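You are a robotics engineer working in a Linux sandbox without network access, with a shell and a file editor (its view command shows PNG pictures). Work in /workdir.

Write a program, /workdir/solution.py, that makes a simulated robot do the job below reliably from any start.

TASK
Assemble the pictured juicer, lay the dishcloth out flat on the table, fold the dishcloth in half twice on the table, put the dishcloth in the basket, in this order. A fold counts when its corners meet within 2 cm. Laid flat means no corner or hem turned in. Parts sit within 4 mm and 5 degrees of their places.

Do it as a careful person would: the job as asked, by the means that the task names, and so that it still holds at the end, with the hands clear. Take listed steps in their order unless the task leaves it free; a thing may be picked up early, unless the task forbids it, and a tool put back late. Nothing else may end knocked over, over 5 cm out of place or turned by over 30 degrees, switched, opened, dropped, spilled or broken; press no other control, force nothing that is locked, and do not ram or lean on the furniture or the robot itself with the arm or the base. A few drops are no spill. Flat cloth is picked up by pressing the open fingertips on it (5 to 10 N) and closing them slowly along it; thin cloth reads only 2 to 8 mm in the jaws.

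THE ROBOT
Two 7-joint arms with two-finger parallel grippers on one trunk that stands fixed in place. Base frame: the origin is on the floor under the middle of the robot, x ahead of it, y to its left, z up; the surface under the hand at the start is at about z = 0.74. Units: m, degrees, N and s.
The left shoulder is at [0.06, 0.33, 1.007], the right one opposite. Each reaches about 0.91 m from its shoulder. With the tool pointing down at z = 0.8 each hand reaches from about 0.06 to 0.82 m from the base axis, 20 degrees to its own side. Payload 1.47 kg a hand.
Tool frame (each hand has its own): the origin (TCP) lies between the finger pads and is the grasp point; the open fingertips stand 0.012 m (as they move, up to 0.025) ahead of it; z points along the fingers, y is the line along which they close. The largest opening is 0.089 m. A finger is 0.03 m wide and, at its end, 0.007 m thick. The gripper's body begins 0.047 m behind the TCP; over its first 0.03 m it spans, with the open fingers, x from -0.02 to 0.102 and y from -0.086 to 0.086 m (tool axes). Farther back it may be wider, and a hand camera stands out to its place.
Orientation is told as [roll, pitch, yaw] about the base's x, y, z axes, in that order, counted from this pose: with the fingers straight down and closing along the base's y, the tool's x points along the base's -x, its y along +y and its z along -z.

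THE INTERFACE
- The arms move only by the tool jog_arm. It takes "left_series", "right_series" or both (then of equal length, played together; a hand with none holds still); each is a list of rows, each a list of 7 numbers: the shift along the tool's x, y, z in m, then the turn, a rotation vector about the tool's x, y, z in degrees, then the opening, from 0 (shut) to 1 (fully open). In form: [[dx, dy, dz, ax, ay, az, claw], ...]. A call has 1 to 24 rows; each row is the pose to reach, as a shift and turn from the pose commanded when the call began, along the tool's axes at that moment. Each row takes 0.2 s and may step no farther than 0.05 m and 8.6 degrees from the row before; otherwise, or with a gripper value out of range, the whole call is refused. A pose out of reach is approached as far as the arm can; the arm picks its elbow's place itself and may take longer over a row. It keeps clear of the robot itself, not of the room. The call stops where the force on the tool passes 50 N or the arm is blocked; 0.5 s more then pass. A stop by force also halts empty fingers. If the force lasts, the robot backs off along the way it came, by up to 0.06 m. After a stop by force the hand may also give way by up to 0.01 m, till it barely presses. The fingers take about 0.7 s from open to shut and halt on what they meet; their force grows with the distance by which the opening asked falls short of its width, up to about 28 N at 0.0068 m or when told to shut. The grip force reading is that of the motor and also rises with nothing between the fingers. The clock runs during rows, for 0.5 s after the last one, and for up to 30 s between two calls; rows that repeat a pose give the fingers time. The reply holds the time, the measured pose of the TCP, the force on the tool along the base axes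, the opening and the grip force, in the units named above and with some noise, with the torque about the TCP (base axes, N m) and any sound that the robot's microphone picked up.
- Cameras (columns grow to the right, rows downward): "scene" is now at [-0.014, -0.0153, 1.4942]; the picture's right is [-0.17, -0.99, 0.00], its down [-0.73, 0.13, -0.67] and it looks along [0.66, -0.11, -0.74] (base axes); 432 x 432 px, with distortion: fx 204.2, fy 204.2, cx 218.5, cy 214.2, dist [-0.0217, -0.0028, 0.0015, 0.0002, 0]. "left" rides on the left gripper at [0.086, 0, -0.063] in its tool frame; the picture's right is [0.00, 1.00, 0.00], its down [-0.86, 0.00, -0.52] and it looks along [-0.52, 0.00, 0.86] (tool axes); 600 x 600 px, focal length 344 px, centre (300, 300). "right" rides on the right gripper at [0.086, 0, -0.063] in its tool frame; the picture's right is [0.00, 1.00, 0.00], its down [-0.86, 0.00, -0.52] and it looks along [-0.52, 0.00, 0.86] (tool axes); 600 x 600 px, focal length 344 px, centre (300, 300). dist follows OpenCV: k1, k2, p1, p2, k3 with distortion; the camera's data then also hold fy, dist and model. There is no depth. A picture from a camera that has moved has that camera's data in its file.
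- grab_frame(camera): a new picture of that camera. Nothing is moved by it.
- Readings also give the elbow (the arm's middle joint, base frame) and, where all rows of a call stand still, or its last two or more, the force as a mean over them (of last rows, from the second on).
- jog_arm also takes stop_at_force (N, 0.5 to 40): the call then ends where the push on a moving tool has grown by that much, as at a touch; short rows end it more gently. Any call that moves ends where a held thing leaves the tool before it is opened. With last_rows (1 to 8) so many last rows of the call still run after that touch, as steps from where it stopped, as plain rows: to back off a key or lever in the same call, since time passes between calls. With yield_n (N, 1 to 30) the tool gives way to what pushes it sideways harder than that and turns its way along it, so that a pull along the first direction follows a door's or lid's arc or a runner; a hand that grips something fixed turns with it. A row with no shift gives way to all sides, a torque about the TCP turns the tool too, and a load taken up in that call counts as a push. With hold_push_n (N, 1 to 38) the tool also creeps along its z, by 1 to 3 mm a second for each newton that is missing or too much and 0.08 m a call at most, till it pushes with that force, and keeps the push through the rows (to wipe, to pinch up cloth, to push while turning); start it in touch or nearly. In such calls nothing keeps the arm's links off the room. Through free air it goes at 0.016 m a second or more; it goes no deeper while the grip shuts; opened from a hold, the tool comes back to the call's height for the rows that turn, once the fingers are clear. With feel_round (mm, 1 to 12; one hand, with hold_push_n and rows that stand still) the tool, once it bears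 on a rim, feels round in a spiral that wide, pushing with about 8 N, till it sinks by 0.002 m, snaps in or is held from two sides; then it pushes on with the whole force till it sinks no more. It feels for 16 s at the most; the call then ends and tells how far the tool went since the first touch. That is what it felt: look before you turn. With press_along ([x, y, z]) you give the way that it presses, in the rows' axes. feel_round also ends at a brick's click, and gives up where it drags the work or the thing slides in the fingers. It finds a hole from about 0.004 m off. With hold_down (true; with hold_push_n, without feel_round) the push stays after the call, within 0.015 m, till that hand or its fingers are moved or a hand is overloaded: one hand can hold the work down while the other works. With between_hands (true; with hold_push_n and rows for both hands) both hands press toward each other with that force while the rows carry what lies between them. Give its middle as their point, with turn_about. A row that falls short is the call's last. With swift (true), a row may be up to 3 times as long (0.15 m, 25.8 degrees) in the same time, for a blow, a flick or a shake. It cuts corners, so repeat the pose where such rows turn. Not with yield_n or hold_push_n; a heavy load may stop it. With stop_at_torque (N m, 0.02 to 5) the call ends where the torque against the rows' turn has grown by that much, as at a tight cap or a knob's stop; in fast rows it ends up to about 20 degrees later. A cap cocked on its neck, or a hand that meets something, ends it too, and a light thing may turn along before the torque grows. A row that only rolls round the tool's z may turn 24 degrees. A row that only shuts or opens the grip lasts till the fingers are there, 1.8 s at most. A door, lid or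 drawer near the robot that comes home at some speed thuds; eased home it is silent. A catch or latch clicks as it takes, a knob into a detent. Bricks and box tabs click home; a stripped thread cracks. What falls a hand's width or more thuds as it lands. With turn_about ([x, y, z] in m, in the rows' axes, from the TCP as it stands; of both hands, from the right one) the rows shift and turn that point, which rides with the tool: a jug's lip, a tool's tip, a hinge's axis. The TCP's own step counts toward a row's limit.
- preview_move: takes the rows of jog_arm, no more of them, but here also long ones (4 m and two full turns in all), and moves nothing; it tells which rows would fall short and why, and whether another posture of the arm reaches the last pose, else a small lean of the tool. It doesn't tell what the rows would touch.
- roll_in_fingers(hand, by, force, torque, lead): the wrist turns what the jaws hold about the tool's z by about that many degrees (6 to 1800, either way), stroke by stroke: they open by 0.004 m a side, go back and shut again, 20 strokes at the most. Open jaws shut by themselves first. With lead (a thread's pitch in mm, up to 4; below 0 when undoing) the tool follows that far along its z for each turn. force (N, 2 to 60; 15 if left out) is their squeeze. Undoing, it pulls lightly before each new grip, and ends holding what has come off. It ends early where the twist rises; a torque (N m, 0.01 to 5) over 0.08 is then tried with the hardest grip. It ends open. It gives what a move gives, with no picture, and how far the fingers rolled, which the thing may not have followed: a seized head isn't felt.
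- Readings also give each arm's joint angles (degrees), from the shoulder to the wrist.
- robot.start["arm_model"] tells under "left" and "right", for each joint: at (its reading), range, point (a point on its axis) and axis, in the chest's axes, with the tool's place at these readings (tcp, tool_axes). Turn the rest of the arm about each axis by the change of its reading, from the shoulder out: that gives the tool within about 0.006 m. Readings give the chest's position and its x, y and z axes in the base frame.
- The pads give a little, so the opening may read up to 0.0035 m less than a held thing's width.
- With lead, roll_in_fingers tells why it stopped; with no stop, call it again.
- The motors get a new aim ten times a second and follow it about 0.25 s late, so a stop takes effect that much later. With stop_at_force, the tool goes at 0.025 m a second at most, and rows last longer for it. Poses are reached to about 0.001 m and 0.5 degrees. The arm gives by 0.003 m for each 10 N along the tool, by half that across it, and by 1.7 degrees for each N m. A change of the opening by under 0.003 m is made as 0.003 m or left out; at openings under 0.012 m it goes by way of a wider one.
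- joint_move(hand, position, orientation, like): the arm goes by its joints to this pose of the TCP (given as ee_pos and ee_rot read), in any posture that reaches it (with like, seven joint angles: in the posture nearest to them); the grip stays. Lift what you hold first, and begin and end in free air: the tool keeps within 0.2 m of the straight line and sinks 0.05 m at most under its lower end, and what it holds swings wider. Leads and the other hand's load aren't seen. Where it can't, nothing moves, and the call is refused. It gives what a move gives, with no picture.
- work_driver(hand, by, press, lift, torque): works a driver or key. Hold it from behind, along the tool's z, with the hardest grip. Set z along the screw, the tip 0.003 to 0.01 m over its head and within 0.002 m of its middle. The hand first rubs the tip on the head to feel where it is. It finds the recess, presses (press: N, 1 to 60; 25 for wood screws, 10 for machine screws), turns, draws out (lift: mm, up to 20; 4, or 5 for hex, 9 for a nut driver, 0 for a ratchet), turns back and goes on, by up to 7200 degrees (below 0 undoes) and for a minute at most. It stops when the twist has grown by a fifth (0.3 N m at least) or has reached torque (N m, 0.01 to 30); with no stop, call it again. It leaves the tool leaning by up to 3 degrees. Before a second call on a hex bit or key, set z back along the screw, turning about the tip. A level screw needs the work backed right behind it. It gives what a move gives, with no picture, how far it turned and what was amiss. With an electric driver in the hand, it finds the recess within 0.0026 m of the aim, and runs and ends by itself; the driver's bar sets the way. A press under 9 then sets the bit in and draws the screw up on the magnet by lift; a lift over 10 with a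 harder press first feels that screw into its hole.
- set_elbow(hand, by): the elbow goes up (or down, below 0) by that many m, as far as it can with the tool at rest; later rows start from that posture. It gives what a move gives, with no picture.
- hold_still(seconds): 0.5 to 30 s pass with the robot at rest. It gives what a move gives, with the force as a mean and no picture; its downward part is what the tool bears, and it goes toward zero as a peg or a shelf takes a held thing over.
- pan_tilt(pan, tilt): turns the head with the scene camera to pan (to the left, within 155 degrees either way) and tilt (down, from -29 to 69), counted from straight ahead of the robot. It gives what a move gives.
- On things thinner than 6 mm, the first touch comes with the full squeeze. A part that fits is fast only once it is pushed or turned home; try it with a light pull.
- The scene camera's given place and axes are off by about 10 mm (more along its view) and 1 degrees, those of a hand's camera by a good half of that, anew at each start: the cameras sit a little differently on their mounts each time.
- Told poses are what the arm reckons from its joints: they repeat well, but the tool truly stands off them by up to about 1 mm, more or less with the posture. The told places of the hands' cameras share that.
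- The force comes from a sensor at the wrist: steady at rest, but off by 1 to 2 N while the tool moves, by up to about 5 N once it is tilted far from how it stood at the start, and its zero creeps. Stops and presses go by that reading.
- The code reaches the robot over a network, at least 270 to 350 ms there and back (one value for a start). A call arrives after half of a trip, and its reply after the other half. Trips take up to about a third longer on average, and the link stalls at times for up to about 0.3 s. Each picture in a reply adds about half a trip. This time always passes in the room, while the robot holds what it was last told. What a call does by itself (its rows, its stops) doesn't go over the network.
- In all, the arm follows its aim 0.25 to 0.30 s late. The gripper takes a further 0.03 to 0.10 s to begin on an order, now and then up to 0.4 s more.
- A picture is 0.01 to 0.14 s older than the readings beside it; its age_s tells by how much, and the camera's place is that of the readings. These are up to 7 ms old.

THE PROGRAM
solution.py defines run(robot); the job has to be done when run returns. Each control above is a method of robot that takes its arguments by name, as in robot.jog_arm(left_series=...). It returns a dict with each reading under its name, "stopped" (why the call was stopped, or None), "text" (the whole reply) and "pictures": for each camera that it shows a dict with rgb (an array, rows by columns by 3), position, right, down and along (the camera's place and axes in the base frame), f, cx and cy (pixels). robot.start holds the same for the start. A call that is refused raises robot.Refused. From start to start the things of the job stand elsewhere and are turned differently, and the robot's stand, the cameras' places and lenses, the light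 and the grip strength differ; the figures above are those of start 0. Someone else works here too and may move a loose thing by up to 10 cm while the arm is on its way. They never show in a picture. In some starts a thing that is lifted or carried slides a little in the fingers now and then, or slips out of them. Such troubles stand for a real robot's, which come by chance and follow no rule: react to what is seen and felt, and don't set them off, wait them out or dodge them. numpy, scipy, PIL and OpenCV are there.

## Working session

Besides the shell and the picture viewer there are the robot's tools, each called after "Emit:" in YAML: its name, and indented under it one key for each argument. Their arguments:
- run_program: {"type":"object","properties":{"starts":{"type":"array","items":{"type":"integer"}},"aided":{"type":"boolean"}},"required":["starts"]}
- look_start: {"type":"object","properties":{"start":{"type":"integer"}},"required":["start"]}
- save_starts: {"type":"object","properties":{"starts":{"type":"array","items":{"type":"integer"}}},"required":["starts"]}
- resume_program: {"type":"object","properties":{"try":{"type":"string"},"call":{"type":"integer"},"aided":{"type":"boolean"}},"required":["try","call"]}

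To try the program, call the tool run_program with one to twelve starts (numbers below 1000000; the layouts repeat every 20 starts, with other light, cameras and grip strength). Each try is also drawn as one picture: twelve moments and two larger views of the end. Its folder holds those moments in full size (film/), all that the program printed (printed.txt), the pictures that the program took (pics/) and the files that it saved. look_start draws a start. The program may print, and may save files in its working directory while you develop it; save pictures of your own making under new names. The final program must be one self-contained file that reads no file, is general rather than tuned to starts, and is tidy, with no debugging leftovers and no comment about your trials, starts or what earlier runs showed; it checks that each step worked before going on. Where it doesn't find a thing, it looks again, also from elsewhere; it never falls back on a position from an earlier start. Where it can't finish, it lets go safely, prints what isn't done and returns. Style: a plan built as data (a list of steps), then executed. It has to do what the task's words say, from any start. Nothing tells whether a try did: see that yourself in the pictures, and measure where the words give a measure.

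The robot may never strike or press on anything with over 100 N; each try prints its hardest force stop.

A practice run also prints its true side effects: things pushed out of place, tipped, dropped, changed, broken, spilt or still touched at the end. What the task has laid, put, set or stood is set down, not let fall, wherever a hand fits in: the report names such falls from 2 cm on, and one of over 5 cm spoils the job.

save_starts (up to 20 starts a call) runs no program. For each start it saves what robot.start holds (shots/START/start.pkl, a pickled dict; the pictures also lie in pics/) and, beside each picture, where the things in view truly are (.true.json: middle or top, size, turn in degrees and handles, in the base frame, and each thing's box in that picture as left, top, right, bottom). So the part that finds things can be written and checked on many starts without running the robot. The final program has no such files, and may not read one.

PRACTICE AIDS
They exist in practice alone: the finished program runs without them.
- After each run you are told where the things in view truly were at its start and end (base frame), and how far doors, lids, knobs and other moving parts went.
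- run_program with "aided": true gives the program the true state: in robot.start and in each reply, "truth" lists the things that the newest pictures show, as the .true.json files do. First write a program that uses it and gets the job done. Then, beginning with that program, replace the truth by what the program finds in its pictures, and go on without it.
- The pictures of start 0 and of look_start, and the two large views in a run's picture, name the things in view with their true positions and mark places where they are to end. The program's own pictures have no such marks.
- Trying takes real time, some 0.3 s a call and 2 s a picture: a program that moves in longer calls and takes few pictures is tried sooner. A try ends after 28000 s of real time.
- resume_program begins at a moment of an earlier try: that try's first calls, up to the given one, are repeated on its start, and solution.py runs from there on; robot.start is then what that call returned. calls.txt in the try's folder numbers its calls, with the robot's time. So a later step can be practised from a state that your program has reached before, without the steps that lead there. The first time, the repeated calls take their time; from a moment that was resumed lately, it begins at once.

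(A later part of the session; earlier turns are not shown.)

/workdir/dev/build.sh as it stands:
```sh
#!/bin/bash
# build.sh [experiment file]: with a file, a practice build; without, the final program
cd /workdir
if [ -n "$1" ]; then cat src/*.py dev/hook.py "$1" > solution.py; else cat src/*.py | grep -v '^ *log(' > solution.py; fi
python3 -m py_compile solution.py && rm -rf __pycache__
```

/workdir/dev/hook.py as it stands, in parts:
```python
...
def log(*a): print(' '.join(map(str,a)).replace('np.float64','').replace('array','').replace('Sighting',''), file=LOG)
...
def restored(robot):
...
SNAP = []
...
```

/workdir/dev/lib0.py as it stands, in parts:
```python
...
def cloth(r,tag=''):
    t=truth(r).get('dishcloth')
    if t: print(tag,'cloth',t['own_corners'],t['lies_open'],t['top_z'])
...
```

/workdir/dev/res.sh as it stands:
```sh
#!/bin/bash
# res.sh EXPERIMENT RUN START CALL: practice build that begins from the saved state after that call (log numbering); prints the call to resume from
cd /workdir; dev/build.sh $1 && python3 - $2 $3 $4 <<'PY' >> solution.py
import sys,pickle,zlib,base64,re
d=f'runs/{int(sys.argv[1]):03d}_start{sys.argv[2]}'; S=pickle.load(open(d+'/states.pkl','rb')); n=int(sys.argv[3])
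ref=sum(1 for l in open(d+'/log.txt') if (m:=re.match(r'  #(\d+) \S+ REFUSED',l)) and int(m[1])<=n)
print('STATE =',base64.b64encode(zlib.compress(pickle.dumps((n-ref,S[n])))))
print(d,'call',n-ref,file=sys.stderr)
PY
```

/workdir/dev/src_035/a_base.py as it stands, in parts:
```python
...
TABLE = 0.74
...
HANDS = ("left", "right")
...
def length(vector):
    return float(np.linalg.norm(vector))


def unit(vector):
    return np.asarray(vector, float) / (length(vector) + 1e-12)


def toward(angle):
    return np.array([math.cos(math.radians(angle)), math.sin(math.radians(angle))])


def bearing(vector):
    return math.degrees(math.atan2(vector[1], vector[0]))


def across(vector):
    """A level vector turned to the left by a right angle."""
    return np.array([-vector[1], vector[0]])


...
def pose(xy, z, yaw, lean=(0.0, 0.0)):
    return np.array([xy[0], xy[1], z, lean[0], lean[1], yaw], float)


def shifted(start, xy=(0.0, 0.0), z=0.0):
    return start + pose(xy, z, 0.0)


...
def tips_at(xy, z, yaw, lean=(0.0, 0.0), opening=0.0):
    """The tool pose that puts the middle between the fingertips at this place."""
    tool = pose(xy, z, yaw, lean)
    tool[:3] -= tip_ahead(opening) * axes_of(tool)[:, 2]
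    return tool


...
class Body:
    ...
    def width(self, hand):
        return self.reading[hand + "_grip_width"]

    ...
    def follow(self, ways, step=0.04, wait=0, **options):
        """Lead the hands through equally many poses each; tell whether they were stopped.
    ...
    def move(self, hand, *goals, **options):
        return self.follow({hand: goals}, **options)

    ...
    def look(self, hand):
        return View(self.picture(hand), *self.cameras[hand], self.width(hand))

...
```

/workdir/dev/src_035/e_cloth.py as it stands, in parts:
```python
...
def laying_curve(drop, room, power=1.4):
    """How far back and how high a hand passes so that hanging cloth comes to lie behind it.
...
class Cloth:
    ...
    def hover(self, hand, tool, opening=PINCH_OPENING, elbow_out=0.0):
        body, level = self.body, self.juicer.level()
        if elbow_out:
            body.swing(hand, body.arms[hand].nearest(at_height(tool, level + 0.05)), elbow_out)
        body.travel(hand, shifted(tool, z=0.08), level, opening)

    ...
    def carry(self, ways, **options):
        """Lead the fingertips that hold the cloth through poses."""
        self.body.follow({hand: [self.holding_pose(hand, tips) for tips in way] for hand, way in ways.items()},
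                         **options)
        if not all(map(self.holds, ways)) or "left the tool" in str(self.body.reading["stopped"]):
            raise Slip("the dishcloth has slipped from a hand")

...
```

```bash
cd /workdir; cat dev/hook.py; cat dev/x7.py dev/x3.py; cat dev/strip.py dev/lg.py
```

```text
# ---- practice-only logging ----
import pickle, time, traceback, sys
np.set_printoptions(precision=4, suppress=True, linewidth=200)
LOG = open("log.txt", "w", buffering=1)
NAMES={'stand':'juicer stand','cup':'juice cup','strainer':'pip strainer','sieve':'pulp sieve','lime cone':'lime cone','lemon cone':'lemon cone','dome':'dust dome','grip':'dome grip'}
def log(*a): print(' '.join(map(str,a)).replace('np.float64','').replace('array','').replace('Sighting',''), file=LOG)
class Spy:
    def __init__(s, robot):
        s._r = robot; s.start = robot.start; s.Refused = robot.Refused; s.n = 0; s.truth = {}; s.t = 0; s.hist=[]; s.t0=time.time(); s.note(robot.start)
    def note(s, r):
        for t in r.get('truth') or []: s.truth[t['name']] = t
        if r.get('truth'): s.hist.append((s.n, r['truth'], {k:v for k,v in r.items() if k.endswith(('ee_pos','ee_rot','width','time_s'))}))
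    def __getattr__(s, name):
        f = getattr(s._r, name)
        def call(**kw):
            keep_state(s.n)
            try: r = f(**kw)
            except s.Refused as e:
                s.n += 1; log(f'  #{s.n} {name} REFUSED', e); raise
            s.n += 1; s.note(r); s.t = r.get('time_s', s.t)
            if name == 'grab_frame': log(f'  #{s.n} pic', kw['camera']); return r
            hs = [h for h in HANDS if h + '_series' in kw or kw.get('hand') == h] or ['left']
            o = {k: v for k, v in kw.items() if k not in ('left_series', 'right_series', 'position', 'orientation', 'like', 'hand', 'press_along')}
            extra = [l.replace('out of reach, approached as far as the arm can', 'OOR') for l in r['text'].split('\n') if not l.startswith(('left_', 'right_', 'time_s', 'chest', 'head', 'truth')) and l.strip() and 'stops so far' not in l and 'all rows' not in l.lower() and 'joints allow' not in l]
            log(f'  #{s.n} {s.t} {name[:5]}', len(kw.get(hs[0] + '_series', [])), o or '', *[f"{h[0]} {r[h+'_ee_pos']} {r[h+'_ee_rot']} F{r.get(h+'_mean force', r[h+'_wrist_force'])} w{r[h+'_grip_width']}" for h in hs], 'STOP ' + r['stopped'].split('; the commanded')[0].replace('the force on the tool changed by as much as was asked','force') if r['stopped'] else '', ' | '.join(l for l in extra if not (r['stopped'] and l[:15] in r['stopped']))[:300], {k:v for k,v in r.items() if k not in s.start and k not in ('truth','stopped','text') and 'mean' not in k and 'allow' not in k and 'stopped' not in k and 'reach' not in k and k not in ('heard','stops so far')} or '')
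            return r
        return call
    def foot(s, part):
        t = s.truth.get(NAMES[part.name])
        if not t: return None
        c = np.array([*t['centre'][:2], t['foot_top_z'][0]])
        if part.name == 'cup': c[:2] -= 0.018 * toward(t['yaw'])
        return c, t['tilt'], t['yaw']
real_run = run
def run(robot):
    global SPY
    SPY = Spy(robot)
    try: experiment(SPY)
    except Exception:
        log(traceback.format_exc()); print(traceback.format_exc().strip().split('\n')[-1][:200])
    finally:
        keep_state(SPY.n); pickle.dump(STATES, open('states.pkl', 'wb'))
        pickle.dump(SPY.hist, open('truth.pkl', 'wb'))
        if BODIES: pickle.dump(BODIES[0].cameras, open('cameras.pkl', 'wb'))
        log('wall', round(time.time() - SPY.t0), 'sim', SPY.t)
BODIES = []
_init = Body.__init__
def _init2(self, robot): _init(self, robot); BODIES.append(self)
Body.__init__ = _init2
def _cloth(s):
    t = s.truth.get('dishcloth')
    return t and ('CLOTH', t['own_corners'], t['lies_open'], t['top_z'])
def _outline(s, o):
    return ('OUT area %.4f whole %d size %.3f %.3f' % (o.area, o.whole, *o.size), [(*np.round(c.place, 3).tolist(), round(float(c.quality), 2)) for c in o.corners], s.cloth())
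Spy.cloth, Spy.outline = _cloth, _outline
def fake_juicer(robot, b):
    J = Juicer(b); t = robot.truth['juicer stand']
    J.seen[STAND] = Sighting(np.r_[t['centre'][:2], TABLE]); J.level = lambda: 0.973
    return J
STANDS = [[0.383, -0.042], [0.458, 0.15], [0.43, 0.047], [0.431, 0.0], [0.409, 0.132], [0.329, 0.007], [0.442, -0.045], [0.309, -0.029], [0.386, 0.048], [0.295, 0.149], [0.317, 0.143], [0.308, -0.037], [0.337, -0.003], [0.338, 0.189], [0.407, -0.016], [0.445, 0.125], [0.491, 0.149], [0.384, 0.125], [0.344, 0.033], [0.413, 0.077]]
def layout_index(robot):
    return int(np.argmin(np.linalg.norm(np.array(STANDS) - robot.truth['juicer stand']['centre'][:2], axis=1)))
def real_juicer(robot, b):
    J = Juicer(b); J.search(); J.true_up(); J.level = lambda: 0.973
    return J
STATES = {}; LIVE = {}
def _track(cls):
    init = cls.__init__
    def init2(self, *a): init(self, *a); LIVE[cls.__name__] = self
    cls.__init__ = init2
for _c in (Body, Juicer, Cloth): _track(_c)
def _plain(v):
    if isinstance(v, dict): return ('dict', [(_plain(k), _plain(x)) for k, x in v.items()])
    if isinstance(v, (list, tuple)): return (type(v).__name__, [_plain(x) for x in v])
    if isinstance(v, Part): return ('part', v.name)
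    if isinstance(v, (Arm, Sighting, Outline, Corner, Basket, Pinch)): return ('obj', type(v).__name__, _plain(dict(v.__dict__)))
    return ('raw', v)
def _live(v):
    if v[0] == 'dict': return {_live(k): _live(x) for k, x in v[1]}
    if v[0] in ('list', 'tuple'): return {'list': list, 'tuple': tuple}[v[0]](map(_live, v[1]))
    if v[0] == 'part': return next(p for p in PARTS if p.name == v[1])
    if v[0] == 'obj': o = object.__new__(globals()[v[1]]); o.__dict__.update(_live(v[2])); return o
    return v[1]
def keep_state(n):
    STATES[n] = pickle.dumps({k: _plain({a: x for a, x in o.__dict__.items() if not callable(x) and a not in ('robot', 'body', 'juicer', 'views', 'level', 'reading')}) for k, o in LIVE.items()})
def restored(robot):
    import base64, zlib
    n, blob = pickle.loads(zlib.decompress(base64.b64decode(STATE))); st = pickle.loads(blob); robot.n = n
    b, J, C = (object.__new__(c) for c in (Body, Juicer, Cloth))
    for o in (b, J, C): o.__dict__.update(_live(st[type(o).__name__])); LIVE[type(o).__name__] = o
    b.robot, b.reading, J.body, J.views, C.body, C.juicer = robot, robot.start, b, [], b, J
    if len(J.stack) < 8: J.level = lambda: 0.973
    BODIES.append(b)
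    return b, J, C
SNAP = []
def _snap(s):
    for cam in SNAP: s.grab_frame(camera=cam)
Spy.snap = _snap
def true_corners(): return np.array(SPY.truth['dishcloth']['own_corners'])
def try_pinch(b, C, hand, spot, inward, yaw, inner, opening, lean, force, steps=12):
    yaw = yaw + wrap(bearing(across(inward)) - yaw, 180)
    tool = tips_at(spot + (inner - opening / 2) * inward, TABLE + 0.0006, yaw, lean * inward, opening)
    b.move(hand, np.r_[shifted(tool, z=0.04), opening], shifted(tool, z=0.012), step=0.02, wait=1)
    shares = np.r_[np.zeros(7), np.linspace(0, 1, steps)]
    C.rub(hand, b.aim[hand], np.outer(shares, opening / 2 * inward), opening * (1 - shares), force)
    lifted = shifted(tool, opening / 2 * inward, 0.012)
    for _ in range(2):
        if not b.move(hand, np.r_[lifted, 0], wait=1): break
    C.pinches[hand] = Pinch(tips_at(spot + (inner - PINCH_OPENING / 2) * inward, TABLE, yaw, (0, 0), PINCH_OPENING), inward, spot)
    return lifted
def pinch_both(b, C, pinches, extra=0.004):
    b.follow({h: [shifted(p.tool, z=0.04), shifted(p.tool, z=0.012)] for h, p in pinches.items()}, step=0.02)
    shares = np.r_[np.zeros(7), np.linspace(0, 1, 12)]
    b.follow({h: [np.r_[shifted(b.aim[h], s * (PINCH_OPENING / 2 + extra) * p.inward), (1 - s) * PINCH_OPENING] for s in shares] for h, p in pinches.items()}, wait=2, hold_push_n=PINCH_FORCE)
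    log('closed', SPY.cloth())
    for _ in range(2):
        if not b.follow({h: [np.r_[shifted(p.tool, PINCH_OPENING / 2 * p.inward, 0.012), 0]] for h, p in pinches.items()}, wait=1): break
    C.pinches.update(pinches)
    log('pinched', b.width('left'), b.width('right'), SPY.cloth())
def experiment(robot):
    b, J, C = restored(robot); SNAP.extend(['right', 'left'])
    nl, nr, fr, fl = C.outline.quad; pinches = {}; targets = {}
    for h, c in (('right', fr), ('left', fl)):
        p = C.plan_corner(h, c, 90); C.hover(h, p.tool)
        seen = C.corner_below(h, c); pinches[h] = p = C.plan_corner(h, seen, 90)
        along = across(p.inward); targets[h] = (nr if h == 'right' else nl).place + along * (along @ (p.hem - seen.place))
    pinch_both(b, C, pinches); SPY.snap()
    def wipe(outwards):
        SPY.snap()
        for op in (0.014, 0.028, 0.042):
            b.follow({h: [np.r_[shifted(b.aim[h], 0.007 * w), op]] for h, w in outwards.items()}, step=0.004, wait=1); SPY.snap(); log('open', SPY.cloth())
        for d in (0.012, 0.012, 0.012, 0.017):
            b.follow({h: [shifted(b.aim[h], d * w)] for h, w in outwards.items()}, step=0.004); SPY.snap(); log('wipe', SPY.cloth())
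        b.follow({h: [shifted(b.aim[h], z=0.06)] for h in outwards}, step=0.02); SPY.snap(); log('released', SPY.cloth())
    C.wipe_out = wipe
    C.fold_over(targets, 0.008)
def experiment(robot):
    global SETBACKS
    SETBACKS = 0; SNAP.append('right')
    b = Body(robot); J = real_juicer(robot, b); C = Cloth(b, J)
    shake = C.shake_out; rounds = []
    def limited(*a):
        rounds.append(1)
        if len(rounds) > 5: raise RuntimeError('rounds')
        shake(*a)
    C.shake_out = limited
    print(execute(make_plan(b, J, C)[9:], C.put_down), len(rounds))
"""strip.py RUN START [size] [slice]: the hands' pictures in two rows"""
import sys,glob,cv2,numpy as np
d=f'/workdir/runs/{int(sys.argv[1]):03d}_start{sys.argv[2]}/pics/'; S=int(sys.argv[3]) if len(sys.argv)>3 else 190; sl=sys.argv[4] if len(sys.argv)>4 else ':'
rows=[]
for h in ('right','left'):
    F=eval(f"sorted(f for f in glob.glob(d+'*_{h}.png') if '/000_' not in f)[{sl}]")
    if F: rows.append([cv2.resize(np.clip(cv2.imread(f)[200:520,140:460]*1.5,0,255).astype(np.uint8),(S,S),interpolation=cv2.INTER_AREA) for f in F])
W=min(max(map(len,rows)),1600//S); rows=[r[i:i+W] for r in rows for i in range(0,len(r),W)]
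cv2.imwrite('/workdir/v/m.png',np.vstack([np.hstack(r+[np.zeros((S,S,3),np.uint8)]*(W-len(r))) for r in rows]))
"""lg.py RUN START [from_call [to_call]] : compact log"""
import sys,re,glob
d=glob.glob(f'/workdir/runs/{int(sys.argv[1]):03d}_start{sys.argv[2]}')[0]
a=int(sys.argv[3]) if len(sys.argv)>3 else 0; b=int(sys.argv[4]) if len(sys.argv)>4 else 10**6
n=0
for l in open(d+'/log.txt'):
    m=re.match(r'  #(\d+)',l)
    if m: n=int(m[1])
    if not a<=n<=b or ' pic ' in l: continue
    l=re.sub(r"'press_along': \[[^\]]*\]",'',l.rstrip()); l=re.sub(r'(\d\.\d{3})\d+',r'\1',l) if not m else l
    l=l.replace(', ',' ').replace("'",'').replace('[0.','[.').replace(' 0.',' .').replace('-0.','-.').replace('jog_a','j')
    print(l[:260])
```

```bash
cd /workdir; python3 dev/lg.py 39 45 | cut -c1-330 | tail -70
```

```text
  #97 237.8 j 16  r [.2134 -.4919 .8137] [.2 -.1 89.9] F[.0 -.2 -.1] w0.0857
hem right [ .217 -.510] .53 [ .216 -.490] edge .188 .187 (CLOTH [[.211 -.118 .748] [.215 -.509 .751] [.507 -.511 .741] [.505 -.115 .745]] 1.0 .751)
  #99 244.2 j 24  l [.2095 -.1404 .9328] [.0 .0 90.1] F[-.1 .1 -.2] w0.0852
  #100 245.9 j 3  l [.2097 -.1407 .8141] [.0 .0 90.1] F[-.2 .0 .1] w0.0852
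hem left [ .210 -.119] .78 [ .209 -.139] edge .188 .184 (CLOTH [[.211 -.118 .748] [.215 -.509 .751] [.507 -.511 .741] [.505 -.115 .745]] 1.0 .751)
err {left: (-.029) right: (-.043)} -.019
  #102 248.6 j 6  l [.27 -.1542 .769] [.1 -.2 90.0] F[-.2 -.1 .1] w0.0597 r [.276 -.4754 .7682] [.0 .1 89.9] F[.0 -.3 -.2] w0.06
  #103 251.5 j 10 {hold_push_n: 3} l [.2702 -.1546 .7625] [.1 .0 89.9] F[-.37 .51 1.65] w0.06 r [.2764 -.4758 .7633] [-.1 .2 89.8] F[.49 .1 1.93] w0.0604
  #104 254.4 j 10 {hold_push_n: 3} l [.2407 -.1742 .7626] [.1 -.1 90.0] F[.42 .03 2.63] w0.06 r [.2328 -.4954 .763] [-.2 .2 89.8] F[1.41 .23 2.88] w0.0604
  #105 255.8 j 3  l [.2404 -.174 .7909] [.0 -.1 90.0] F[-.4 .1 .0] w0.0597 r [.2318 -.4956 .792] [-.2 .2 89.8] F[.2 .0 -.2] w0.06
  #106 257.4 j 3  r [.1729 -.5101 .8124] [.0 .0 89.9] F[.0 .0 -.3] w0.0852
hem right [ .171 -.528] .58 [ .172  -.508] edge .184 .184 (CLOTH [[.181 -.136 .744] [.172 -.527 .751] [.463 -.539 .741] [.477 -.144 .745]] 1.0 .751)
  #108 259.5 j 3  l [.1809 -.159 .8116] [.0 -.1 90.0] F[-.3 .0 .1] w0.0852
hem left [ .180 -.138] .82 [ .179 -.158] edge .184 .184 (CLOTH [[.181 -.136 .744] [.172 -.527 .751] [.463 -.539 .741] [.477 -.144 .745]] 1.0 .751)
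err {left: (0.000) right: (0.000)} -.001
  #110 261.8 j 4  l [.2183 -.1581 .7826] [-7.9 .0 90.1] F[-.4 -.2 .1] w0.0852 r [.2068 -.5088 .7835] [-7.9 -.1 89.8] F[-.1 -.2 .0] w0.0852
path 0 (CLOTH [[.181 -.136 .744] [.172 -.527 .751] [.463 -.539 .741] [.477 -.144 .745]] 1.0 .751)
  #113 266.6 j 10  l [.2185 -.1586 .7529] [-7.9 .0 90.0] F[-.2 .0 .1] w0.0852 r [.2063 -.5094 .7505] [-7.9 -.1 89.8] F[.2 .0 .2] w0.0852
path 1 (CLOTH [[.181 -.136 .744] [.172 -.527 .751] [.463 -.539 .741] [.477 -.144 .745]] 1.0 .751)
  #116 269.1 j 3  l [.2217 -.1581 .7531] [-7.9 .0 90.0] F[-.2 .2 .3] w0.0852 r [.2134 -.5094 .7505] [-7.9 -.1 89.9] F[.2 .4 .0] w0.0852
path 2 (CLOTH [[.183 -.135 .743] [.172 -.527 .751] [.463 -.539 .741] [.477 -.144 .745]] 1.0 .751)
  #119 271.8 j 4  l [.2227 -.1585 .7608] [-10.2 .1 89.9] F[-.3 .2 .0] w0.0852 r [.2143 -.5088 .7618] [-10.0 .0 89.8] F[.1 -.3 -.1] w0.0852
path 3 (CLOTH [[.185 -.135 .751] [.174 -.527 .753] [.463 -.539 .741] [.477 -.144 .745]] 1.0 .753)
  #122 274.8 j 6  l [.2283 -.1585 .7766] [-15.0 .1 90.0] F[-.1 -.3 .2] w0.0852 r [.2195 -.5088 .777] [-15.1 -.1 90.0] F[.4 -.2 -.1] w0.0852
path 4 (CLOTH [[.194 -.136 .76] [.182 -.526 .76] [.463 -.539 .741] [.477 -.144 .745]] 1.0 .76)
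  #125 277.7 j 5  l [.2382 -.1582 .7865] [-15.0 .1 90.0] F[-.2 .0 .0] w0.0852 r [.2304 -.5095 .7876] [-15.1 -.1 90.0] F[-.1 -.2 .0] w0.0852
path 5 (CLOTH [[.203 -.137 .761] [.172 -.527 .751] [.463 -.539 .741] [.477 -.144 .745]] 1.0 .761)
  #128 280.6 j 5  l [.2496 -.1585 .7824] [-15.0 .1 90.0] F[-.5 .0 .2] w0.0852 r [.2418 -.5092 .7832] [-15.1 -.1 90.0] F[.3 -.1 .1] w0.0852
path 6 (CLOTH [[.212 -.137 .755] [.172 -.527 .751] [.463 -.539 .741] [.477 -.144 .745]] .99 .759)
  #131 285.6 j 13  l [.2058 -.1582 .7835] [-15.2 -.2 90.0] F[-.17 -.1 .05] w0.0 r [.1976 -.5093 .7845] [-15.3 -.2 90.0] F[.34 -.31 .07] w0.0
scooped .0 .0 [([ .212 -.158  .76   15.      .     90.    ]) ([ .205  -.508  .76   15.      .     90.    ])] (CLOTH [[.183 -.137 .745] [.172 -.527 .751] [.463 -.539 .741] [.477 -.144 .745]] 1.0 .751)
far {left: ([ .476  -.141]) right: ([ .467 -.534])}
  #134 290.3 j 14  l [.3315 -.1602 .866] [-7.5 -.2 90.0] F[.1 -.3 .0] w0.0 r [.324 -.512 .8673] [-7.5 .1 89.8] F[.2 .2 .0] w0.0
Traceback (most recent call last):
  File "solution.py" line 1738 in run
    try: experiment(SPY)
         ~~~~~~~~~~^^^^^
  File "solution.py" line 1865 in experiment
    C.carry({h: w[:7] for h w in ways.items()} step=0.02); SPY.snap(); log(mid SPY.cloth())
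    ~~~~~~~^^^^^^^^^^^^^^^^^^^^^^^^^^^^^^^^^^^^^^^^^^^^^^^^
  File "solution.py" line 1379 in carry
    raise Slip("the dishcloth has slipped from a hand")
<run_path>.Slip: the dishcloth has slipped from a hand

wall 93 sim 290.3
```

```bash
cd /workdir
cat > dev/x10.py <<'E'
def side_lines(o):
    out = []
    q = [c.place for c in o.quad]
    for a, c in zip(q, q[1:] + q[:1]):
        way = unit(c - a); s = (o.points - a) @ way / length(c - a); d = (o.points - a) @ across(way)
        pick = (s > 0.08) & (s < 0.92) & (abs(d) < 0.025)
        k = np.polyfit(s[pick], d[pick], 1)
        out.append((a + across(way) * k[1], c + across(way) * (k[0] + k[1])))
    corners = []
    for (a, c), (e, f) in zip(out[-1:] + out[:-1], out):
        corners.append(a + (c - a) * np.linalg.lstsq(np.c_[c - a, e - f], e - a)[0][0])
    return np.array(corners)
def mid_pinch(b, C, spots, yaw, opening, force):
    tools = {h: tips_at(s, TABLE, yaw, opening=opening) for h, s in spots.items()}
    for h in ('right', 'left'):
        if h in tools: C.hover(h, tools[h], opening)
    SPY.snap()
    b.follow({h: [shifted(t, z=0.04), shifted(t, z=0.012)] for h, t in tools.items()}, step=0.02)
    shares = np.r_[np.zeros(7), np.linspace(0, 1, 12)]
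    b.follow({h: [np.r_[b.aim[h], (1 - s) * opening] for s in shares] for h in tools}, wait=2, hold_push_n=force)
    SPY.snap(); log('closed', [b.width(h) for h in tools], SPY.cloth())
    for _ in range(2):
        if not b.follow({h: [np.r_[tips_at(s, TABLE + 0.012, yaw), 0]] for h, s in spots.items()}, wait=1): break
    SPY.snap(); log('pinched', [b.width(h) for h in tools], SPY.cloth())
def experiment(robot):
    b, J, C = restored(robot); SNAP.extend(['right', 'left'])
    nl, nr, fr, fl = side_lines(C.outline); log('fit', nl, nr, fr, fl)
    left, right = (nl + fl) / 2, (nr + fr) / 2; along = unit(right - left); way = -across(along)
    OP = 0.042; half = length(fl - nl) / 2; drop = half - OP / 2
    spots = {'left': left + 0.016 * along, 'right': right - 0.016 * along}
    yaw = bearing(-along)
    mid_pinch(b, C, spots, yaw, OP, 8)
    top = drop + 0.015; back = 0.13
    C.carry({h: [pose(s - back * way * k, TABLE + top * math.sin(k * math.pi / 2), yaw) for k in (0.25, 0.5, 0.75, 1)] for h, s in spots.items()}, step=0.02, wait=3)
    SPY.snap(); log('hung', SPY.cloth())
    LEAN = 35
    curve = laying_curve(drop + 0.02, back + 0.03)
    ways = {h: [pose(s + 0.03 * way - bk * way, TABLE + 0.010 + up, yaw, -way * LEAN * (1 - up / drop)) for bk, up in curve] for h, s in spots.items()}
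    C.carry({h: w[:7] for h, w in ways.items()}, step=0.02); SPY.snap(); log('half', SPY.cloth())
    C.carry({h: w[7:] for h, w in ways.items()}, step=0.02, wait=1); SPY.snap(); log('laid', SPY.cloth())
    b.follow({h: [np.r_[shifted(b.aim[h], -way * 0.008 * toward(LEAN)[0], 0.008 * toward(LEAN)[1]), 0.016]] for h in HANDS}, wait=2); SPY.snap(); log('open', SPY.cloth())
    b.follow({h: [shifted(b.aim[h], 0.03 * way, 0.008)] for h in HANDS}, step=0.005); SPY.snap(); log('out', SPY.cloth())
    b.follow({h: [shifted(b.aim[h], 0.01 * way, 0.06)] for h in HANDS}, step=0.02); SPY.snap(); log('released', SPY.cloth())
    o = C.look(); log('fit', side_lines(o))
E
dev/res.sh dev/x10.py 35 45 96
```

```text
runs/035_start45 call 96
```

Emit:
resume_program:
  try: "runs/035_start45"
  call: 96
  aided: true

```text
start 45: the program ran to its end; ended at 300 s after 38 calls; force stops 0; side effects: none; picture: runs/040_start45/film.png
truly, at the start (base frame, m): juicer stand middle [0.329, 0.007, 0.754], turned 159.0 degrees; juice cup middle [0.483, 0.385, 0.781], turned 10.0 degrees; pip strainer middle [0.296, 0.394, 0.757], turned -15.0 degrees; pulp sieve middle [0.526, 0.059, 0.753], turned 56.0 degrees; lemon cone middle [0.37, 0.26, 0.771], turned -90.0 degrees; dust dome middle [0.487, 0.24, 0.778], turned -90.0 degrees; lime cone middle [0.31, 0.212, 0.761], turned -90.0 degrees; dome grip middle [0.275, 0.276, 0.755], turned -90.0 degrees; dishcloth middle [0.371, -0.365, 0.751], its own corners [[0.5, -0.371, 0.741], [0.404, -0.5, 0.741], [0.272, -0.328, 0.747], [0.355, -0.192, 0.741]], 45% lying open; table top [0.585, 0.215, 0.74], turned 90.0 degrees; linen tray top [0.793, -0.354, 0.745], turned -73.0 degrees; draining tray middle [0.395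, 0.312, 0.746], turned -90.0 degrees; leaflet middle [0.714, 0.083, 0.873], turned -91.0 degrees
truly, at the end (base frame, m): juicer stand middle [0.329, 0.007, 0.754], turned 159.0 degrees; juice cup middle [0.483, 0.385, 0.781], turned 10.0 degrees; pip strainer middle [0.296, 0.394, 0.757], turned -15.0 degrees; pulp sieve middle [0.526, 0.059, 0.753], turned 56.0 degrees; lemon cone middle [0.37, 0.26, 0.771], turned -90.0 degrees; dust dome middle [0.487, 0.24, 0.778], turned -90.0 degrees; lime cone middle [0.31, 0.212, 0.761], turned -90.0 degrees; dome grip middle [0.275, 0.276, 0.755], turned -90.0 degrees; dishcloth middle [0.393, -0.315, 0.742], its own corners [[0.457, -0.113, 0.741], [0.431, -0.503, 0.741], [0.463, -0.507, 0.741], [0.46, -0.118, 0.744]], 50% lying open; table top [0.585, 0.215, 0.74], turned 90.0 degrees; linen tray top [0.793, -0.354, 0.745], turned -73.0 degrees
```

```bash
cd /workdir; python3 dev/lg.py 40 45 | cut -c1-250 | tail -50; python3 dev/strip.py 40 45 170 0:10
```

```text
fit [ .211 -.12 ] [ .218 -.510] [ .511 -.509] [ .506 -.116]
  #97 237.7 j 16  r [.364 -.4953 .8441] [.3 -.2 90.8] F[.3 .0 -.5] w0.0417
  #98 243.4 j 24  l [.3594 -.1346 .9088] [-.1 .0 90.7] F[-.3 .0 .3] w0.042
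  #99 244.7 j 2  l [.3589 -.1342 .8445] [-.2 .0 90.7] F[.0 -.1 .4] w0.042
  #102 247.3 j 4  l [.3594 -.134 .7764] [.0 .0 90.8] F[-.2 -.2 .1] w0.042 r [.3642 -.4952 .7757] [.2 -.2 90.9] F[.2 -.3 -.2] w0.0417
  #103 259.3 j 21 {hold_push_n: 8} l [.3603 -.1367 .7663] [.0 .3 91.0] F[-.89 .33 7.34] w0.0024 r [.3661 -.4956 .7672] [-.4 .4 91.0] F[-.54 .38 7.72] w0.0027
closed [.002 .002] (CLOTH [[.232 -.119 .743] [.238 -.514 .75] [.491 -.515 .741] [.488 -.118 .745]] .89 .759)
  #106 261.6 j 2  l [.3591 -.134 .7737] [.2 .0 91.0] F[-.5 -.1 .0] w0.0024 r [.3644 -.4948 .7767] [-.1 .3 91.0] F[.3 -.2 .0] w0.0027
pinched [.002 .002] (CLOTH [[.231 -.117 .744] [.238 -.512 .75] [.49 -.513 .741] [.489 -.117 .744]] .88 .765)
  #109 266.3 j 14  l [.4891 -.1325 .9084] [-.3 .2 90.6] F[-.21 .13 -.06] w0.0024 r [.4945 -.4927 .9065] [-.1 .2 91.0] F[.16 .0 -.09] w0.0027
hung (CLOTH [[.471 -.113 .757] [.478 -.505 .753] [.506 -.511 .753] [.497 -.116 .753]] .11 .898)
  #112 269.7 j 7  l [.4194 -.1339 .8769] [-7.6 -.1 90.7] F[-.4 .0 -.1] w0.0024 r [.4248 -.4942 .8748] [-7.4 .0 90.8] F[.4 .2 -.1] w0.0027
half (CLOTH [[.449 -.118 .741] [.461 -.505 .741] [.492 -.511 .741] [.475 -.117 .741]] .28 .866)
  #115 274.2 j 13  l [.3145 -.1347 .7714] [-35.3 -.1 90.8] F[.1 -.4 .0] w0.0024 r [.3222 -.4977 .7713] [-27.6 -4.5 91.8] F[.4 -.1 .1] w0.0024
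laid (CLOTH [[.457 -.113 .741] [.429 -.504 .741] [.462 -.508 .741] [.46 -.118 .744]] .49 .764)
  #118 276.7 j 3  l [.3218 -.1347 .7761] [-35.3 -.1 90.8] F[-.15 -.22 .33] w0.0156 r [.3292 -.4975 .7761] [-27.6 -4.5 91.9] F[.32 .2 .01] w0.0156
open (CLOTH [[.457 -.113 .741] [.431 -.503 .741] [.463 -.506 .741] [.46 -.118 .744]] .48 .764)
  #121 280.0 j 7  l [.2912 -.1355 .7844] [-35.3 .0 90.7] F[.0 -.3 .0] w0.0156 r [.2986 -.4975 .784] [-27.7 -4.5 91.8] F[.1 .2 .0] w0.0156
out (CLOTH [[.457 -.113 .741] [.431 -.503 .741] [.463 -.507 .741] [.46 -.118 .744]] .5 .763)
  #124 282.9 j 4  l [.2811 -.1353 .8437] [-35.3 -.1 90.8] F[.2 -.4 .1] w0.0156 r [.2886 -.4984 .8439] [-27.7 -4.4 91.9] F[.2 .0 -.2] w0.0156
released (CLOTH [[.457 -.113 .741] [.431 -.503 .741] [.463 -.507 .741] [.46 -.118 .744]] .5 .763)
  #127 287.1 j 8  l [.2798 -.1356 1.1192] [-35.3 -.1 90.8] F[-.1 -.2 .0] w0.0156
  #128 290.0 joint 0  l [.2995 .5501 1.1192] [-.1 .2 179.9] F[-.2 .2 .3] w0.0156
  #129 292.5 j 8  r [.2891 -.4977 1.0985] [-27.2 -4.5 91.9] F[.3 .3 .2] w0.0156
  #130 294.7 joint 0  r [.3145 -.3946 1.0992] [.1 16.2 -179.8] F[.3 -.1 -.4] w0.0156
  #131 296.8 j 3  r [.3145 -.3945 1.0992] [-.1 16.2 -180.0] F[.42 -.14 -.41] w0.0887
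  #133 299.2 joint 0  r [.4117 -.2338 1.0702] [.2 -.1 179.9] F[.0 -.2 -.2] w0.0887
look (OUT area .057 whole 1 size .399 .149 [(0.321 -.513 .5) (0.466 -.504 .71) (0.459 -.116 .86) (0.313 -.12 .77)] (CLOTH [[.457 -.113 .741] [.431 -.503 .741] [.463 -.507 .741] [.46 -.118 .744]] .5 .763))
fit [[ .314 -.119 ]
 [ .322 -.517 ]
 [ .463 -.507]
 [ .462 -.115]]
wall 168 sim 299.2
```

View /workdir/v/m.png

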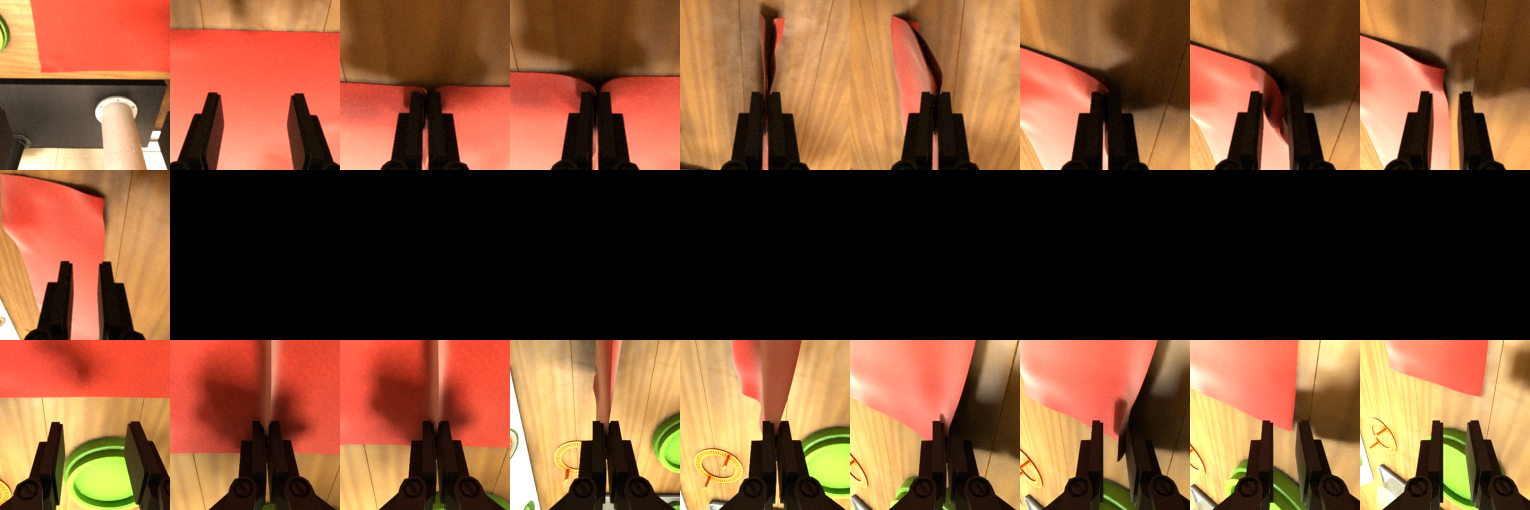

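View /workdir/runs/040_start45/film.png

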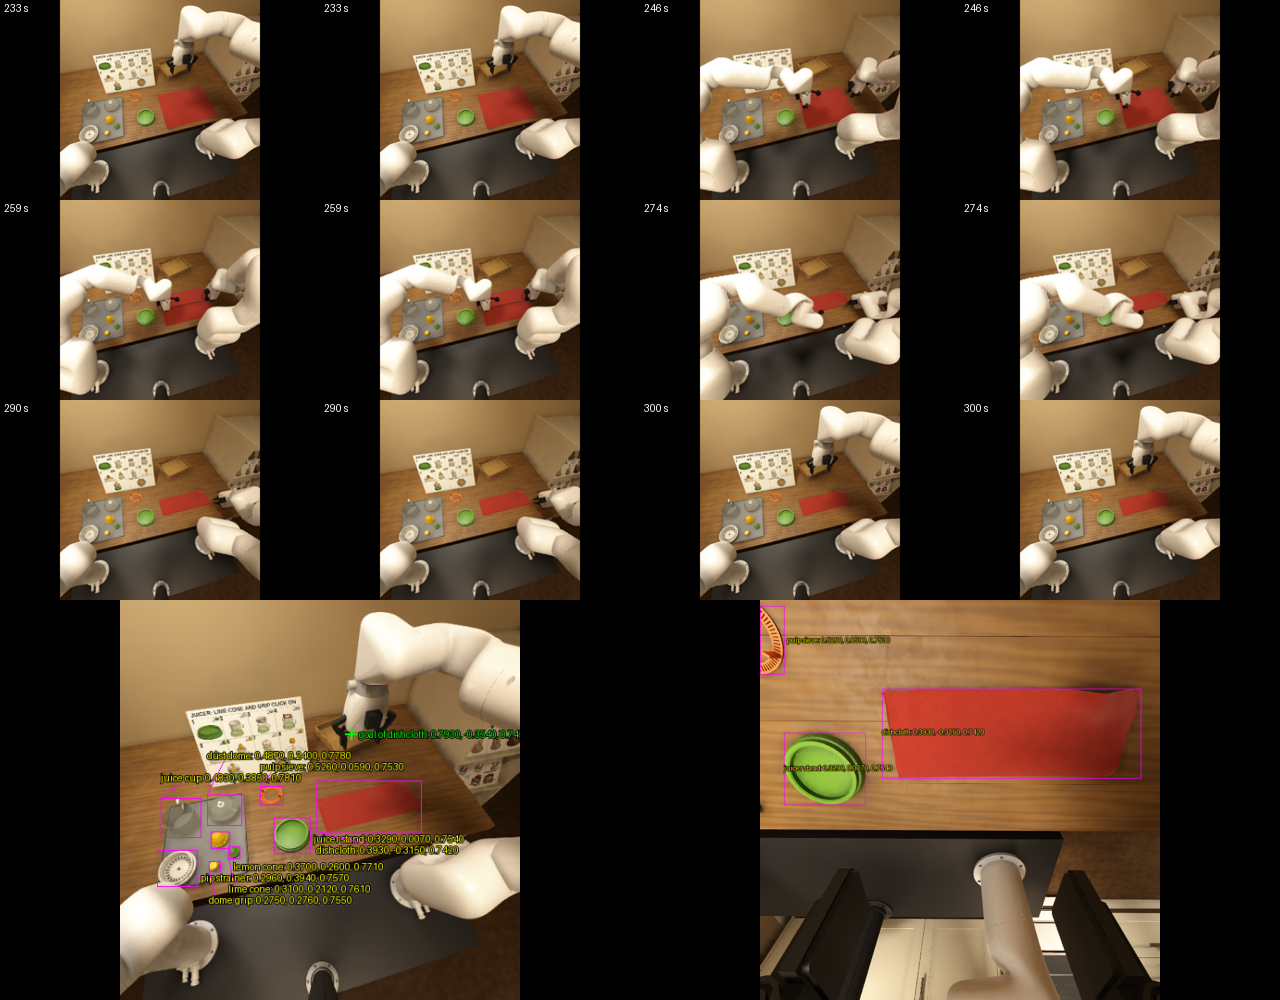

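```bash
cd /workdir; python3 - <<'E'
s=open('dev/x10.py').read()
head=s[:s.index('def experiment')]
open('dev/x10h.py','w').write(head)
open('dev/x11.py','w').write(head+'''
def experiment(robot):
    b, J, C = restored(robot); SNAP.extend(['right'])
    nl, nr, fr, fl = side_lines(C.outline); log('fit', nl, nr, fr, fl)
    tool = tips_at(nr + (0.014, 0.012), TABLE, 90, opening=0.016)
    C.hover('right', tool, 0.016); SPY.snap(); log('before', SPY.cloth())
    for secs in (0.5, 8):
        b.move('right', shifted(tool, z=0.01), step=0.02)
        b.move('right', b.aim['right'], wait=9, hold_push_n=8); SPY.snap(); log('pressed', SPY.cloth())
        b.reading = robot.hold_still(seconds=secs)
        b.move('right', shifted(tool, z=0.05), step=0.02, wait=3); SPY.snap(); log('ironed', secs, SPY.cloth())
    SNAP.append('left')
    left, right = (nl + fl) / 2, (nr + fr) / 2; along = unit(right - left); way = across(along)
    OP = 0.042; half = length(fl - nl) / 2; drop = half - OP / 2
    spots = {'left': left + 0.016 * along, 'right': right - 0.016 * along}
    yaw = bearing(-along)
    mid_pinch(b, C, spots, yaw, OP, 8)
    top = drop + 0.02; back = 0.12
    C.carry({h: [pose(s - back * way * k, TABLE + top * math.sin(k * math.pi / 2), yaw) for k in (0.25, 0.5, 0.75, 1)] for h, s in spots.items()}, step=0.02, wait=5)
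    SPY.snap(); log('hung', SPY.cloth())
    ways = {h: [pose(s + (f - back) * way, TABLE + z, yaw) for f, z in ((0.045, top - 0.017), (0.085, top - 0.045), (0.115, top - 0.082), (0.135, 0.025), (0.145, 0.008))] for h, s in spots.items()}
    C.carry(ways, step=0.0499, wait=1); SPY.snap(); log('laid', SPY.cloth())
    b.follow({h: [np.r_[shifted(b.aim[h], way * 0.015), 0.03]] for h in HANDS}, step=0.004, wait=1); SPY.snap(); log('open', SPY.cloth())
    b.follow({h: [shifted(b.aim[h], 0.025 * way, 0.003)] for h in HANDS}, step=0.005); SPY.snap(); log('out', SPY.cloth())
    b.follow({h: [shifted(b.aim[h], z=0.06)] for h in HANDS}, step=0.02); SPY.snap(); log('released', SPY.cloth())
    o = C.look(); nl, nr, fr, fl = side_lines(o); log('fit', nl, nr, fr, fl)
    SNAP.pop()
    s = (nl + nr + fr + fl) / 4; yaw = bearing(nl - nr) + 90
    mid_pinch(b, C, {'right': s}, yaw, 0.06, 9)
    b.move('right', tips_at(s, TABLE + 0.09, yaw), step=0.02); SPY.snap(); log('half', SPY.cloth())
    b.move('right', tips_at(s, TABLE + 0.2, yaw), step=0.02, wait=4); SPY.snap(); log('hung', SPY.cloth())
''')
E
dev/res.sh dev/x11.py 35 45 96
```

```text
runs/035_start45 call 96
```

Emit:
resume_program:
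  try: "runs/035_start45"
  call: 96
  aided: true

```text
start 45: the program ran to its end; ended at 350 s after 60 calls; force stops 0; side effects: red towel is still touched; picture: runs/041_start45/film.png
truly, at the start (base frame, m): juicer stand middle [0.329, 0.007, 0.754], turned 159.0 degrees; juice cup middle [0.483, 0.385, 0.781], turned 10.0 degrees; pip strainer middle [0.296, 0.394, 0.757], turned -15.0 degrees; pulp sieve middle [0.526, 0.059, 0.753], turned 56.0 degrees; lemon cone middle [0.37, 0.26, 0.771], turned -90.0 degrees; dust dome middle [0.487, 0.24, 0.778], turned -90.0 degrees; lime cone middle [0.31, 0.212, 0.761], turned -90.0 degrees; dome grip middle [0.275, 0.276, 0.755], turned -90.0 degrees; dishcloth middle [0.371, -0.365, 0.751], its own corners [[0.5, -0.371, 0.741], [0.404, -0.5, 0.741], [0.272, -0.328, 0.747], [0.355, -0.192, 0.741]], 45% lying open; table top [0.585, 0.215, 0.74], turned 90.0 degrees; linen tray top [0.793, -0.354, 0.745], turned -73.0 degrees; draining tray middle [0.395, 0.312, 0.746], turned -90.0 degrees; leaflet middle [0.714, 0.083, 0.873], turned -91.0 degrees
truly, at the end (base frame, m): juicer stand middle [0.329, 0.007, 0.754], turned 159.0 degrees; juice cup middle [0.483, 0.385, 0.781], turned 10.0 degrees; pip strainer middle [0.296, 0.394, 0.757], turned -15.0 degrees; pulp sieve middle [0.526, 0.059, 0.753], turned 56.0 degrees; lemon cone middle [0.37, 0.26, 0.771], turned -90.0 degrees; dust dome middle [0.487, 0.24, 0.778], turned -90.0 degrees; lime cone middle [0.31, 0.212, 0.761], turned -90.0 degrees; dome grip middle [0.275, 0.276, 0.755], turned -90.0 degrees; dishcloth middle [0.337, -0.314, 0.864], its own corners [[0.259, -0.282, 0.785], [0.31, -0.345, 0.765], [0.308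, -0.33, 0.745], [0.26, -0.313, 0.775]], 7% lying open; table top [0.585, 0.215, 0.74], turned 90.0 degrees; linen tray top [0.793, -0.354, 0.745], turned -73.0 degrees
```

```bash
cd /workdir; python3 dev/lg.py 41 45 | grep -v '^  #' | cut -c1-250 | tail -50; python3 dev/strip.py 41 45 160
```

```text
fit [ .211 -.12 ] [ .218 -.510] [ .511 -.509] [ .506 -.116]
before (CLOTH [[.211 -.118 .748] [.215 -.509 .751] [.507 -.511 .741] [.505 -.115 .745]] 1.0 .751)
pressed (CLOTH [[.211 -.118 .748] [.213 -.51 .74] [.507 -.511 .741] [.505 -.115 .745]] 1.0 .748)
ironed .5 (CLOTH [[.211 -.118 .748] [.214 -.51 .749] [.507 -.511 .741] [.505 -.115 .745]] 1.0 .749)
pressed (CLOTH [[.211 -.118 .748] [.214 -.511 .741] [.507 -.511 .741] [.505 -.115 .745]] 1.0 .748)
ironed 8 (CLOTH [[.211 -.118 .748] [.215 -.51 .748] [.507 -.511 .741] [.505 -.115 .745]] 1.0 .748)
closed [.002 .002] (CLOTH [[.231 -.118 .744] [.237 -.514 .748] [.49 -.514 .741] [.489 -.118 .744]] .88 .759)
pinched [.002 .002] (CLOTH [[.231 -.117 .744] [.236 -.512 .748] [.49 -.512 .741] [.488 -.116 .745]] .88 .766)
hung (CLOTH [[.216 -.12 .759] [.229 -.512 .76] [.253 -.515 .757] [.246 -.122 .754]] .08 .901)
laid (CLOTH [[.257 -.118 .745] [.262 -.508 .75] [.266 -.511 .741] [.258 -.121 .741]] .48 .764)
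open (CLOTH [[.258 -.118 .745] [.263 -.508 .75] [.266 -.511 .741] [.259 -.121 .741]] .51 .75)
out (CLOTH [[.258 -.118 .745] [.263 -.508 .75] [.266 -.511 .741] [.259 -.121 .741]] .51 .75)
released (CLOTH [[.258 -.118 .745] [.263 -.508 .75] [.266 -.511 .741] [.259 -.121 .741]] .51 .75)
look (OUT area .058 whole 1 size .397 .151 [(0.263 -.51 .77) (0.409 -.512 .68) (0.405 -.118 .74) (0.258 -.121 .87)] (CLOTH [[.258 -.118 .745] [.263 -.508 .75] [.266 -.511 .741] [.259 -.121 .741]] .51 .75))
fit [ .257 -.118] [ .264 -.510] [ .412  -.512] [ .406  -.116]
closed [.005] (CLOTH [[.257 -.148 .744] [.287 -.484 .751] [.29 -.493 .741] [.258 -.15 .741]] .43 .782)
pinched [.003] (CLOTH [[.256 -.151 .745] [.288 -.485 .75] [.291 -.493 .741] [.257 -.153 .741]] .43 .788)
half (CLOTH [[.246 -.204 .744] [.3 -.447 .749] [.304 -.456 .741] [.247 -.206 .741]] .32 .862)
hung (CLOTH [[.258 -.28 .786] [.309 -.341 .765] [.307 -.325 .744] [.26 -.31 .775]] .07 .967)
wall 276 sim 349.5
```

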